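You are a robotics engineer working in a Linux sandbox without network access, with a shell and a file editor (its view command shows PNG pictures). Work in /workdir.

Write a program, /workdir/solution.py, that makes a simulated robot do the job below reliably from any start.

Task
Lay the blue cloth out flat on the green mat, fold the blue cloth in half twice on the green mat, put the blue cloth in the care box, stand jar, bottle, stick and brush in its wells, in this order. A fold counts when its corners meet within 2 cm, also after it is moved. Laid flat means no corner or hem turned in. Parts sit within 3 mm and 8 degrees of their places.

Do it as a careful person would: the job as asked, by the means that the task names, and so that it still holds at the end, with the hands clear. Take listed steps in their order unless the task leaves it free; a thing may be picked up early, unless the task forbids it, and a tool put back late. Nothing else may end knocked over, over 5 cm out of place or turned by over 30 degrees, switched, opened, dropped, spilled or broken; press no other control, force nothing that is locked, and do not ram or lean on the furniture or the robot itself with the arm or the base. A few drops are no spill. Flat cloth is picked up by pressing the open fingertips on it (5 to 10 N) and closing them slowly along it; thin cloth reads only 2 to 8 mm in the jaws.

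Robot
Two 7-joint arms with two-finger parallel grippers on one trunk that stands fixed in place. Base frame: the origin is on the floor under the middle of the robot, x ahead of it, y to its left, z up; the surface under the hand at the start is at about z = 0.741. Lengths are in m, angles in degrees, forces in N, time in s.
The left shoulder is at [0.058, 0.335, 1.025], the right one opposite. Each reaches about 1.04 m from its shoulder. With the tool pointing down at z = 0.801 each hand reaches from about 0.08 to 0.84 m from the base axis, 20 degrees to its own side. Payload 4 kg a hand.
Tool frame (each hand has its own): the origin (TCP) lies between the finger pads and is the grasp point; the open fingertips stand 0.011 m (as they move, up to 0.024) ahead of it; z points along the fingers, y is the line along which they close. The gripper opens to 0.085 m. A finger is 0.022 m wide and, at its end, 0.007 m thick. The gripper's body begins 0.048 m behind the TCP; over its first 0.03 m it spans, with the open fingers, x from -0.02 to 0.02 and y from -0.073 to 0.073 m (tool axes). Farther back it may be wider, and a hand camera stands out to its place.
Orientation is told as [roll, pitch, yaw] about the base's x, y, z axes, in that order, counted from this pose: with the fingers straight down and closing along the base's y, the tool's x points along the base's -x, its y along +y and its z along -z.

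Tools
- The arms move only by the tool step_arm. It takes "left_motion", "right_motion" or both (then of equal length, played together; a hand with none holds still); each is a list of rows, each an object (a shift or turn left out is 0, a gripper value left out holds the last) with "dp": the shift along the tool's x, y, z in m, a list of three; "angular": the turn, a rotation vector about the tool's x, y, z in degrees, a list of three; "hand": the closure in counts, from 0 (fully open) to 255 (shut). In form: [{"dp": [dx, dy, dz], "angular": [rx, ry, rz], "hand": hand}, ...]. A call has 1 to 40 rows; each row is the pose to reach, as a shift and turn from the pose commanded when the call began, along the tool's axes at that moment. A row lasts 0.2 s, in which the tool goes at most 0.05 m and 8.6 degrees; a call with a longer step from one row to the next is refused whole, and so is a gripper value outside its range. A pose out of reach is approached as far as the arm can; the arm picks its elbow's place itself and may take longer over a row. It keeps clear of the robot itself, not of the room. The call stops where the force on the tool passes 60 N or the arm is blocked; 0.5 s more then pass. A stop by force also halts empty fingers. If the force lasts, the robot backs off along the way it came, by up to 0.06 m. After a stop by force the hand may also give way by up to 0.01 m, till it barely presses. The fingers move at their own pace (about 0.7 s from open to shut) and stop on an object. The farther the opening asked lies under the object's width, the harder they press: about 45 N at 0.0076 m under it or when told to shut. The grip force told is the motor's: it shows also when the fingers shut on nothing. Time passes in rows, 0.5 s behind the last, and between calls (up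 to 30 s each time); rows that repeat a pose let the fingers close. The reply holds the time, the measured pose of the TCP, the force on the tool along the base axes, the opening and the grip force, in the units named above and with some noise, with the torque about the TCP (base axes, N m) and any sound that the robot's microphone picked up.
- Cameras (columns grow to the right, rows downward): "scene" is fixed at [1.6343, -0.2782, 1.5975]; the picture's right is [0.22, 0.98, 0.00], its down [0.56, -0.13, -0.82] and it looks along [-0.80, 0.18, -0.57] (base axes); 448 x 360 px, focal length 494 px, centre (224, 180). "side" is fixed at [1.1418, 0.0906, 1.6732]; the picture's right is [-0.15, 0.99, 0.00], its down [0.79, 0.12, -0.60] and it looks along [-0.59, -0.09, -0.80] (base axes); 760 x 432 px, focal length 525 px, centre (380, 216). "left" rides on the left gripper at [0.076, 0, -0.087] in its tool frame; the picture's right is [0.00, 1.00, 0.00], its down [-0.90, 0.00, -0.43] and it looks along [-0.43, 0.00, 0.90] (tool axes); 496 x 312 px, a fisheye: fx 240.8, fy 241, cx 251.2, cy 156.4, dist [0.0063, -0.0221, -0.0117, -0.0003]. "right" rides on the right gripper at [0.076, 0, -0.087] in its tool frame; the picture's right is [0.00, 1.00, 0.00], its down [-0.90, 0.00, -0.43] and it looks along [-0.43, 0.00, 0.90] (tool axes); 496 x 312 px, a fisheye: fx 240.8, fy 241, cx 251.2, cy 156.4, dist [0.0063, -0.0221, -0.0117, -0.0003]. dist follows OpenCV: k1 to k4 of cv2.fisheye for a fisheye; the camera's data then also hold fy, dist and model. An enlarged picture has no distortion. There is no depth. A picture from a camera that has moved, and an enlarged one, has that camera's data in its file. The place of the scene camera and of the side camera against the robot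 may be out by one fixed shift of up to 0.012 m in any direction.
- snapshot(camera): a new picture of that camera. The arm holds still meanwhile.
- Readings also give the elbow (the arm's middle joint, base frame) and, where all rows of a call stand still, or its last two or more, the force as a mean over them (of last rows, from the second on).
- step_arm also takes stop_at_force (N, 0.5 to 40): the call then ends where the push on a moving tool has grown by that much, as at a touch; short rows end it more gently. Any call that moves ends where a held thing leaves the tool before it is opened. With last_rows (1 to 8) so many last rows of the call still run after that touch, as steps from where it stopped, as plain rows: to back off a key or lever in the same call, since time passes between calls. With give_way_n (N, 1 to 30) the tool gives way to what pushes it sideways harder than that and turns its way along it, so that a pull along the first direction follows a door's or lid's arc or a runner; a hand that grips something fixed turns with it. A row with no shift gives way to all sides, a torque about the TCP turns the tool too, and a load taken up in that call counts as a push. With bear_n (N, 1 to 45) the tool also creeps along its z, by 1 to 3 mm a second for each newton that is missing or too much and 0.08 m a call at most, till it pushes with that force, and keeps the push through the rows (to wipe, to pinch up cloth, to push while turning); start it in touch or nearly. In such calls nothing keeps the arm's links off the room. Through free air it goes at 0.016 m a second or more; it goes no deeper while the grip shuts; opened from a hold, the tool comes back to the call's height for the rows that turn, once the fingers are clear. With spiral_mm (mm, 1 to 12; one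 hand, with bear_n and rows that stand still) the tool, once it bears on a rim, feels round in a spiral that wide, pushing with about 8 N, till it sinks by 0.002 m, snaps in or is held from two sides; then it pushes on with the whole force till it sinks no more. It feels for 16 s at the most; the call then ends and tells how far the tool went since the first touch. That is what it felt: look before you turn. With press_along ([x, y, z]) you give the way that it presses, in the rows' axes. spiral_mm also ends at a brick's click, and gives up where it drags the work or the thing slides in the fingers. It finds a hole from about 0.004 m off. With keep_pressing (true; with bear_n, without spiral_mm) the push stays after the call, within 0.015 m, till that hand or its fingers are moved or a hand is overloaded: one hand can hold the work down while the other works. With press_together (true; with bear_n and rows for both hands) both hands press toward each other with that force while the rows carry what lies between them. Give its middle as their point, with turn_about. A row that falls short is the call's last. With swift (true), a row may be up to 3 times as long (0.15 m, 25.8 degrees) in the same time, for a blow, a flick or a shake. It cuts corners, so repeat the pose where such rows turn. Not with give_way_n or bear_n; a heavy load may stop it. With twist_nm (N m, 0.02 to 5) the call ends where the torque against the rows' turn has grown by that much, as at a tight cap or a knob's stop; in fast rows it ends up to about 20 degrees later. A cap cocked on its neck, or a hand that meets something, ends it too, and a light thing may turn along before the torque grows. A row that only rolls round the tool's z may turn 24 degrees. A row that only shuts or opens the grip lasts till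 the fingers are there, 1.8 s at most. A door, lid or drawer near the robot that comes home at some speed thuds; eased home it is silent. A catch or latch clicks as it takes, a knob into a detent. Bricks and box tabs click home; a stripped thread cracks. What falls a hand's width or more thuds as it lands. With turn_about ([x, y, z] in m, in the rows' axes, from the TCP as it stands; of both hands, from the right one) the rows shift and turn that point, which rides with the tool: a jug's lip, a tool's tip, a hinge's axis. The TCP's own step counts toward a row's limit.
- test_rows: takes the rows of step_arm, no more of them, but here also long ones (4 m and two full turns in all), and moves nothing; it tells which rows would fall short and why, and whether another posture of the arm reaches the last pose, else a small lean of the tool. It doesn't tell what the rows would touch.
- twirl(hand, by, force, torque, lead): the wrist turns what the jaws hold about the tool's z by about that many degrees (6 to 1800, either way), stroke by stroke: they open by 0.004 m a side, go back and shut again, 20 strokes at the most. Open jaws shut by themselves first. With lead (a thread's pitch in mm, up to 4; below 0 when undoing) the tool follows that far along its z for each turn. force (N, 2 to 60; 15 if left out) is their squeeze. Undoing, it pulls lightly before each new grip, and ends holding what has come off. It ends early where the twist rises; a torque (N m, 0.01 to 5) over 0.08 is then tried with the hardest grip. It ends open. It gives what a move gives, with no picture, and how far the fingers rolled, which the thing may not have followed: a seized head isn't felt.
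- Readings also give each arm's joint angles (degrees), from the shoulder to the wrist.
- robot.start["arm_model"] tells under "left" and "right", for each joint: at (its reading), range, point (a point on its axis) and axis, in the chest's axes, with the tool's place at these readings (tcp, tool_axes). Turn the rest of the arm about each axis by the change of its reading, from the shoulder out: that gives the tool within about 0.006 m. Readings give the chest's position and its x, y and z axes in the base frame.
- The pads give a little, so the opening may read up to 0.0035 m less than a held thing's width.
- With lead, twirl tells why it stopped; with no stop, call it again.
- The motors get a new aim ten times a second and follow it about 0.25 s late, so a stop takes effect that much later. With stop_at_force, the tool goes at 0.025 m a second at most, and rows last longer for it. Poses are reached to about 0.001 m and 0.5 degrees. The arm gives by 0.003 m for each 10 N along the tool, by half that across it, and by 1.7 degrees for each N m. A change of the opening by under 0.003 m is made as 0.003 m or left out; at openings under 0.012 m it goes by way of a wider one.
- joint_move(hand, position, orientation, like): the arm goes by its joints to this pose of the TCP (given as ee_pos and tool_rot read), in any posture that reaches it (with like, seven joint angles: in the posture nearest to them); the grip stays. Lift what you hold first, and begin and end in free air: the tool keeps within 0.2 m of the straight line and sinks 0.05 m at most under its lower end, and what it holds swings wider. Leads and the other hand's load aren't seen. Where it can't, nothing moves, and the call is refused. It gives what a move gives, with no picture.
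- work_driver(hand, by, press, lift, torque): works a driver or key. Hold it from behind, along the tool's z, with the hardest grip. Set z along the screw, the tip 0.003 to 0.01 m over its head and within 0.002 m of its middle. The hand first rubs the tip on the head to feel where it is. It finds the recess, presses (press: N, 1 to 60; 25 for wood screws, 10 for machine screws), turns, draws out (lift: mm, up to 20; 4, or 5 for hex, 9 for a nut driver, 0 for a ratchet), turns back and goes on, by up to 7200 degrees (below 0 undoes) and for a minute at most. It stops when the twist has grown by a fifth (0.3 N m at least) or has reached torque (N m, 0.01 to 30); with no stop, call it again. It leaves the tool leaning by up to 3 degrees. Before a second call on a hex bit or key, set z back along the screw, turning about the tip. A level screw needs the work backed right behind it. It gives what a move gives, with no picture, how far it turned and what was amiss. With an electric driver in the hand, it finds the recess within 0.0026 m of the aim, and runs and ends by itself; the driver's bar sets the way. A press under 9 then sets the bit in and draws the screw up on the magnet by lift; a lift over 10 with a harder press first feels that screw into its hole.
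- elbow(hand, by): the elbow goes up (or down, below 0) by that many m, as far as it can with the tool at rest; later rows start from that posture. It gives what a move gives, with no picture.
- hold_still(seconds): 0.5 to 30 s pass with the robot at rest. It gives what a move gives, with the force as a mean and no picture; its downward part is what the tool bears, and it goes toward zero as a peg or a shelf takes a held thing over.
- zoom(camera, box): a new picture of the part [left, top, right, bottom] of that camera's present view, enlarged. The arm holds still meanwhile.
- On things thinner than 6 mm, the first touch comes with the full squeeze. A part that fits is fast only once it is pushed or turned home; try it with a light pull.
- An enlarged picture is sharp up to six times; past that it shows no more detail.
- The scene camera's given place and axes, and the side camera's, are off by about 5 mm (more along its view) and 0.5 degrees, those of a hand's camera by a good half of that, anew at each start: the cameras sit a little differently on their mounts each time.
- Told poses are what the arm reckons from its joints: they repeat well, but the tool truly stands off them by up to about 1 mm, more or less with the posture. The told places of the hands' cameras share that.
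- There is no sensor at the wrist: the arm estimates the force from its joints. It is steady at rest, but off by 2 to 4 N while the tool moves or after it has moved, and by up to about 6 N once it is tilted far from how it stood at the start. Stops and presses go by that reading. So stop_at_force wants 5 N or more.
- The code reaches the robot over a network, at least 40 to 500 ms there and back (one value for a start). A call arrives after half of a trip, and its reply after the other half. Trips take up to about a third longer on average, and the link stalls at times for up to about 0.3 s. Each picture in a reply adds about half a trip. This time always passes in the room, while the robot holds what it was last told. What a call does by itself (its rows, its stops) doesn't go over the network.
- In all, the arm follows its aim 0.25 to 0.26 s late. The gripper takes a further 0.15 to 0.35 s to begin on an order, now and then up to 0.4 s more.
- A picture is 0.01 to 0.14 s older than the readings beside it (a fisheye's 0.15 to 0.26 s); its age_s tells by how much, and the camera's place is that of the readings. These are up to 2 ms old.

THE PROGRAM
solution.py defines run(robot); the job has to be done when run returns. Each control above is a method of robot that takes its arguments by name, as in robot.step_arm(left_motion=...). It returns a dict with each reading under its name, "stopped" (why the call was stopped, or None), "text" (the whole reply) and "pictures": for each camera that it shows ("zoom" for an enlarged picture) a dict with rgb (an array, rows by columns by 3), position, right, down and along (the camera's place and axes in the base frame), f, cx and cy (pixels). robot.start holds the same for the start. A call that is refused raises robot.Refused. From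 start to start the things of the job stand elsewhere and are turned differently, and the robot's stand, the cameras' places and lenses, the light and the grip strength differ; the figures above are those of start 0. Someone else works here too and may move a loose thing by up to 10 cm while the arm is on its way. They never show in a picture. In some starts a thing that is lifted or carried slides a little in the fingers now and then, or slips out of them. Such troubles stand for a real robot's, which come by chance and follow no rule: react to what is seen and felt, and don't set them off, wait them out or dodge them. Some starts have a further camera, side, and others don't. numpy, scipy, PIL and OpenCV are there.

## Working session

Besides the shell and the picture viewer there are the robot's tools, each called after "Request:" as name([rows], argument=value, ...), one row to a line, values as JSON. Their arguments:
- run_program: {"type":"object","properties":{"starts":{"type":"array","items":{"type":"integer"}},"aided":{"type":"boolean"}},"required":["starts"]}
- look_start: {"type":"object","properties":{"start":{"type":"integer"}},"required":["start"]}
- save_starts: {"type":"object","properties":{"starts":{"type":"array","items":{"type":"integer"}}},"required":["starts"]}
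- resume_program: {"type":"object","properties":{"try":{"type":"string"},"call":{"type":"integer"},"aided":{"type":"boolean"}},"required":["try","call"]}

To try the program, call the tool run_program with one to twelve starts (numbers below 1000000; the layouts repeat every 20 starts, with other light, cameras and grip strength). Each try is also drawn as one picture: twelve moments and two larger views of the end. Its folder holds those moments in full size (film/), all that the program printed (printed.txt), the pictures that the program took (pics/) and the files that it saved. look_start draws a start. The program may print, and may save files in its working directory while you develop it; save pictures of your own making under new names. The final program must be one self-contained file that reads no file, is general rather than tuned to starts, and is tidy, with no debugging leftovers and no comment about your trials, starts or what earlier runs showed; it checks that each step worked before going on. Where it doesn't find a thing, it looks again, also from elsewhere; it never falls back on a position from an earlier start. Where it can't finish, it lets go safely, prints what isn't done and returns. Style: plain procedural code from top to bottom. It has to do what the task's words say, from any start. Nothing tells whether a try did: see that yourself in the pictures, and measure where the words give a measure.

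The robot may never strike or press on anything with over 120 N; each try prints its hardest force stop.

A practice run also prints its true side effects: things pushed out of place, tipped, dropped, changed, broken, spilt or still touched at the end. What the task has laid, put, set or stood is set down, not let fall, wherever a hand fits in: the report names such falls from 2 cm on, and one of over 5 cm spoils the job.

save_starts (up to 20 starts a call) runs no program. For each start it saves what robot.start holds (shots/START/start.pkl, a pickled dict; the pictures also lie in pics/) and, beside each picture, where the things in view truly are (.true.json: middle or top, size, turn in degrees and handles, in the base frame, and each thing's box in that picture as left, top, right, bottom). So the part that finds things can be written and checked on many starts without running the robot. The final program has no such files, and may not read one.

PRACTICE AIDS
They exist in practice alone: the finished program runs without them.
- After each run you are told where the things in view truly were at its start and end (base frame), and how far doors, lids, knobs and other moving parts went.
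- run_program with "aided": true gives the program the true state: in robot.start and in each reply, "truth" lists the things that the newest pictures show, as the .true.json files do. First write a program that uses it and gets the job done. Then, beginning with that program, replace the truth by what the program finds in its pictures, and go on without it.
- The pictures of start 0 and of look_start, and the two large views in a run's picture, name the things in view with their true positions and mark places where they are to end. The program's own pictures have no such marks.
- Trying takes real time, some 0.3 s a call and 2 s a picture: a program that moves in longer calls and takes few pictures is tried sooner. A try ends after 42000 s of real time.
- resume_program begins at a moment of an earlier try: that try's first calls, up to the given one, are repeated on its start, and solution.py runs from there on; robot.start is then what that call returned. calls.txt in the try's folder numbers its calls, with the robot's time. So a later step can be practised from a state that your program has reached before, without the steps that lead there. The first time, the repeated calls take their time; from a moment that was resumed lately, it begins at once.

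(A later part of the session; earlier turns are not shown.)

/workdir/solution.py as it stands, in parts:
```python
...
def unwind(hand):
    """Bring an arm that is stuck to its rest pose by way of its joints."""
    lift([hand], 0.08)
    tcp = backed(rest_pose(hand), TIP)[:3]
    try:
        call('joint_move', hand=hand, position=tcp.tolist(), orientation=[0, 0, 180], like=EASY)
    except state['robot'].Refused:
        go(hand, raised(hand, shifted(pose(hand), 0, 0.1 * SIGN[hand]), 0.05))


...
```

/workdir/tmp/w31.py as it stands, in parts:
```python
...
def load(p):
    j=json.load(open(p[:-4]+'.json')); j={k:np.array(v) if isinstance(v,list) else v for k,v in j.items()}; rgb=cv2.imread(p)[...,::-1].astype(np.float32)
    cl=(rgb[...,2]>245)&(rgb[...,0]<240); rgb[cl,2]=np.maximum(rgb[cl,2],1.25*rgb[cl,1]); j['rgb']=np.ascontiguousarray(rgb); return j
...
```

View /workdir/tmp/t.png

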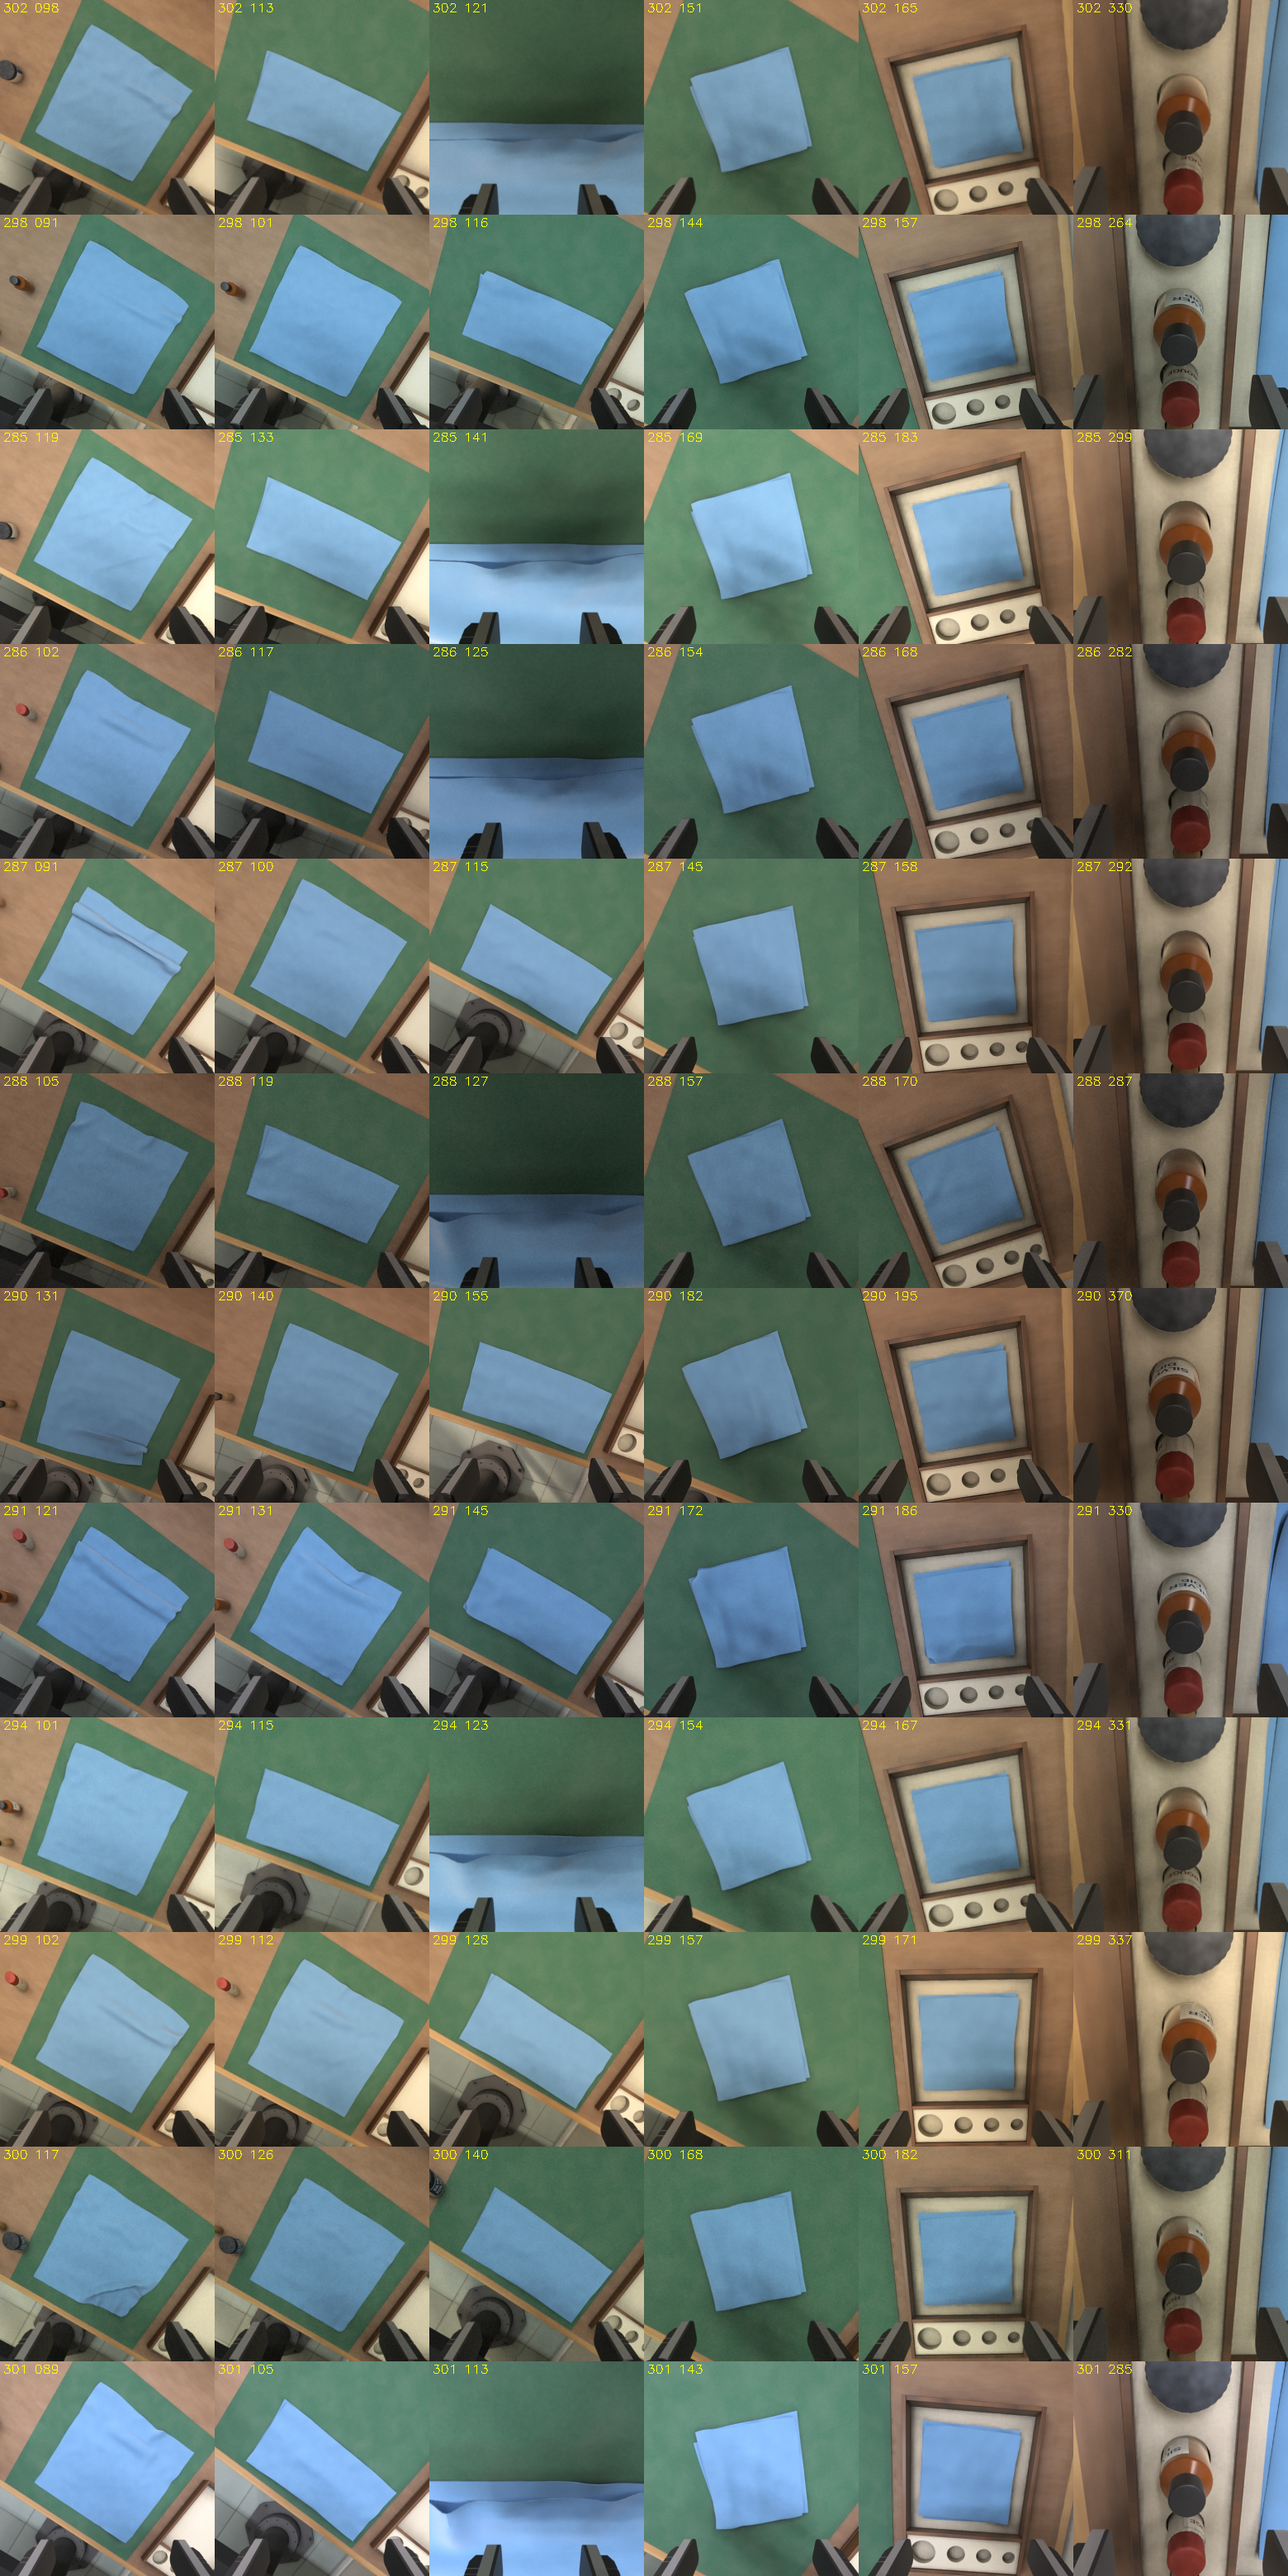

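```bash
cd /workdir; cat > tmp/w66.py <<'EOF'
import glob,os,json,cv2,numpy as np
rows=[]
for s,n0 in ((302,167),(290,197),(291,188),(294,169),(299,173)):
    ims=[]
    for p in sorted(glob.glob(f'/workdir/runs/072_start{s}/pics/*_zoom.png'),key=lambda p:int(os.path.basename(p).split('_')[0])):
        n=int(os.path.basename(p).split('_')[0]); j=json.load(open(p[:-4]+'.json'))
        if n>n0 and j['position'][2]<1.05 and j['f']<700:
            im=cv2.imread(p); h,w=im.shape[:2]; im=cv2.resize(im[:int(.62*h),int(.19*w):int(.81*w)],(120,120),interpolation=cv2.INTER_AREA); cv2.putText(im,f'{s} {n}',(2,11),0,0.38,(0,255,255)); ims.append(im)
    ims=(ims+[0*ims[0]]*14)[:14]; rows.append(np.hstack(ims))
cv2.imwrite('/workdir/tmp/t.png',np.vstack(rows))
EOF
python3 tmp/w66.py; grep -n -i "peek\|truth\|open(\|trial\|start [0-9]\|debug" solution.py | head; sed -n 1,8p solution.py
```

```text
"""Spread a cloth on the mat, fold it twice, put it in the care box and stand four things in the box's wells.

A pose is [x, y, z, heading, lean x, lean y]: the place of the shut fingertips, the direction in which the
hand's camera stands out, and the way the fingers point off the vertical, in degrees.
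"""
import cv2
import numpy as np
from scipy import ndimage
```

View /workdir/tmp/t.png

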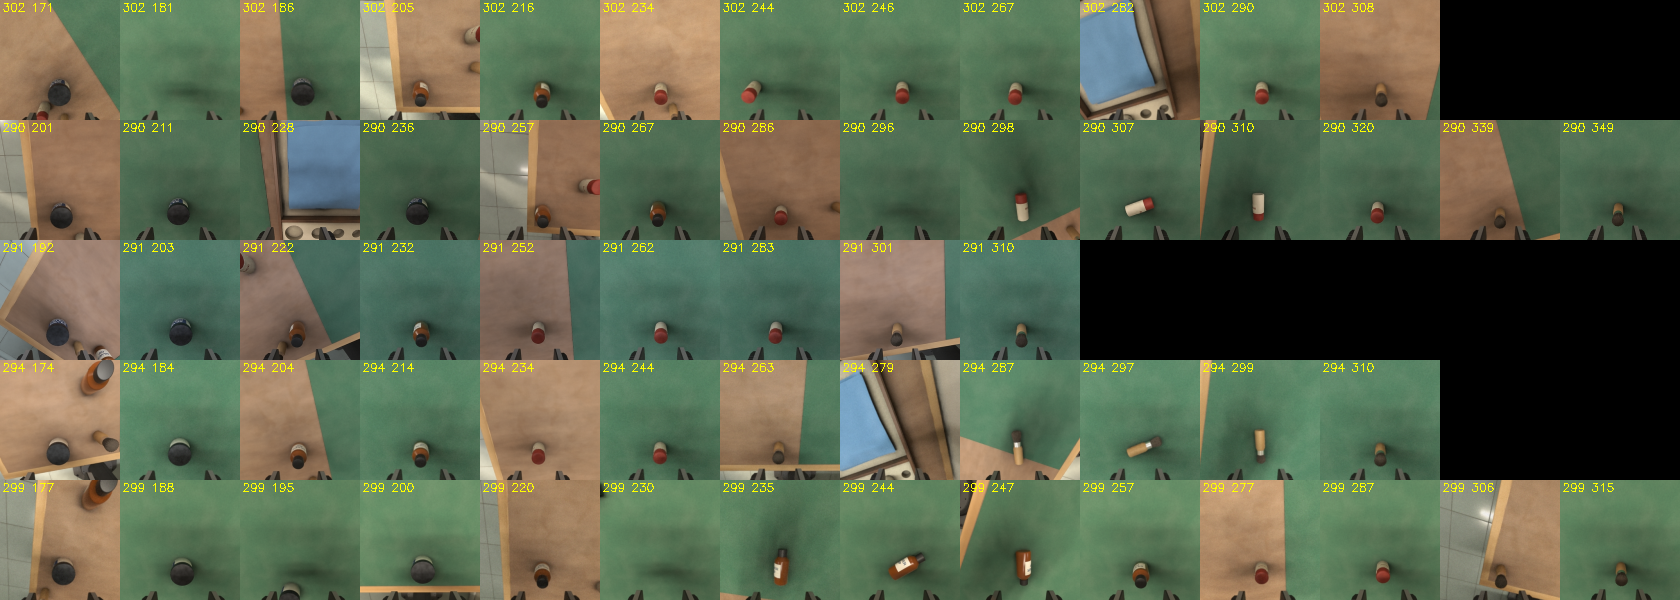

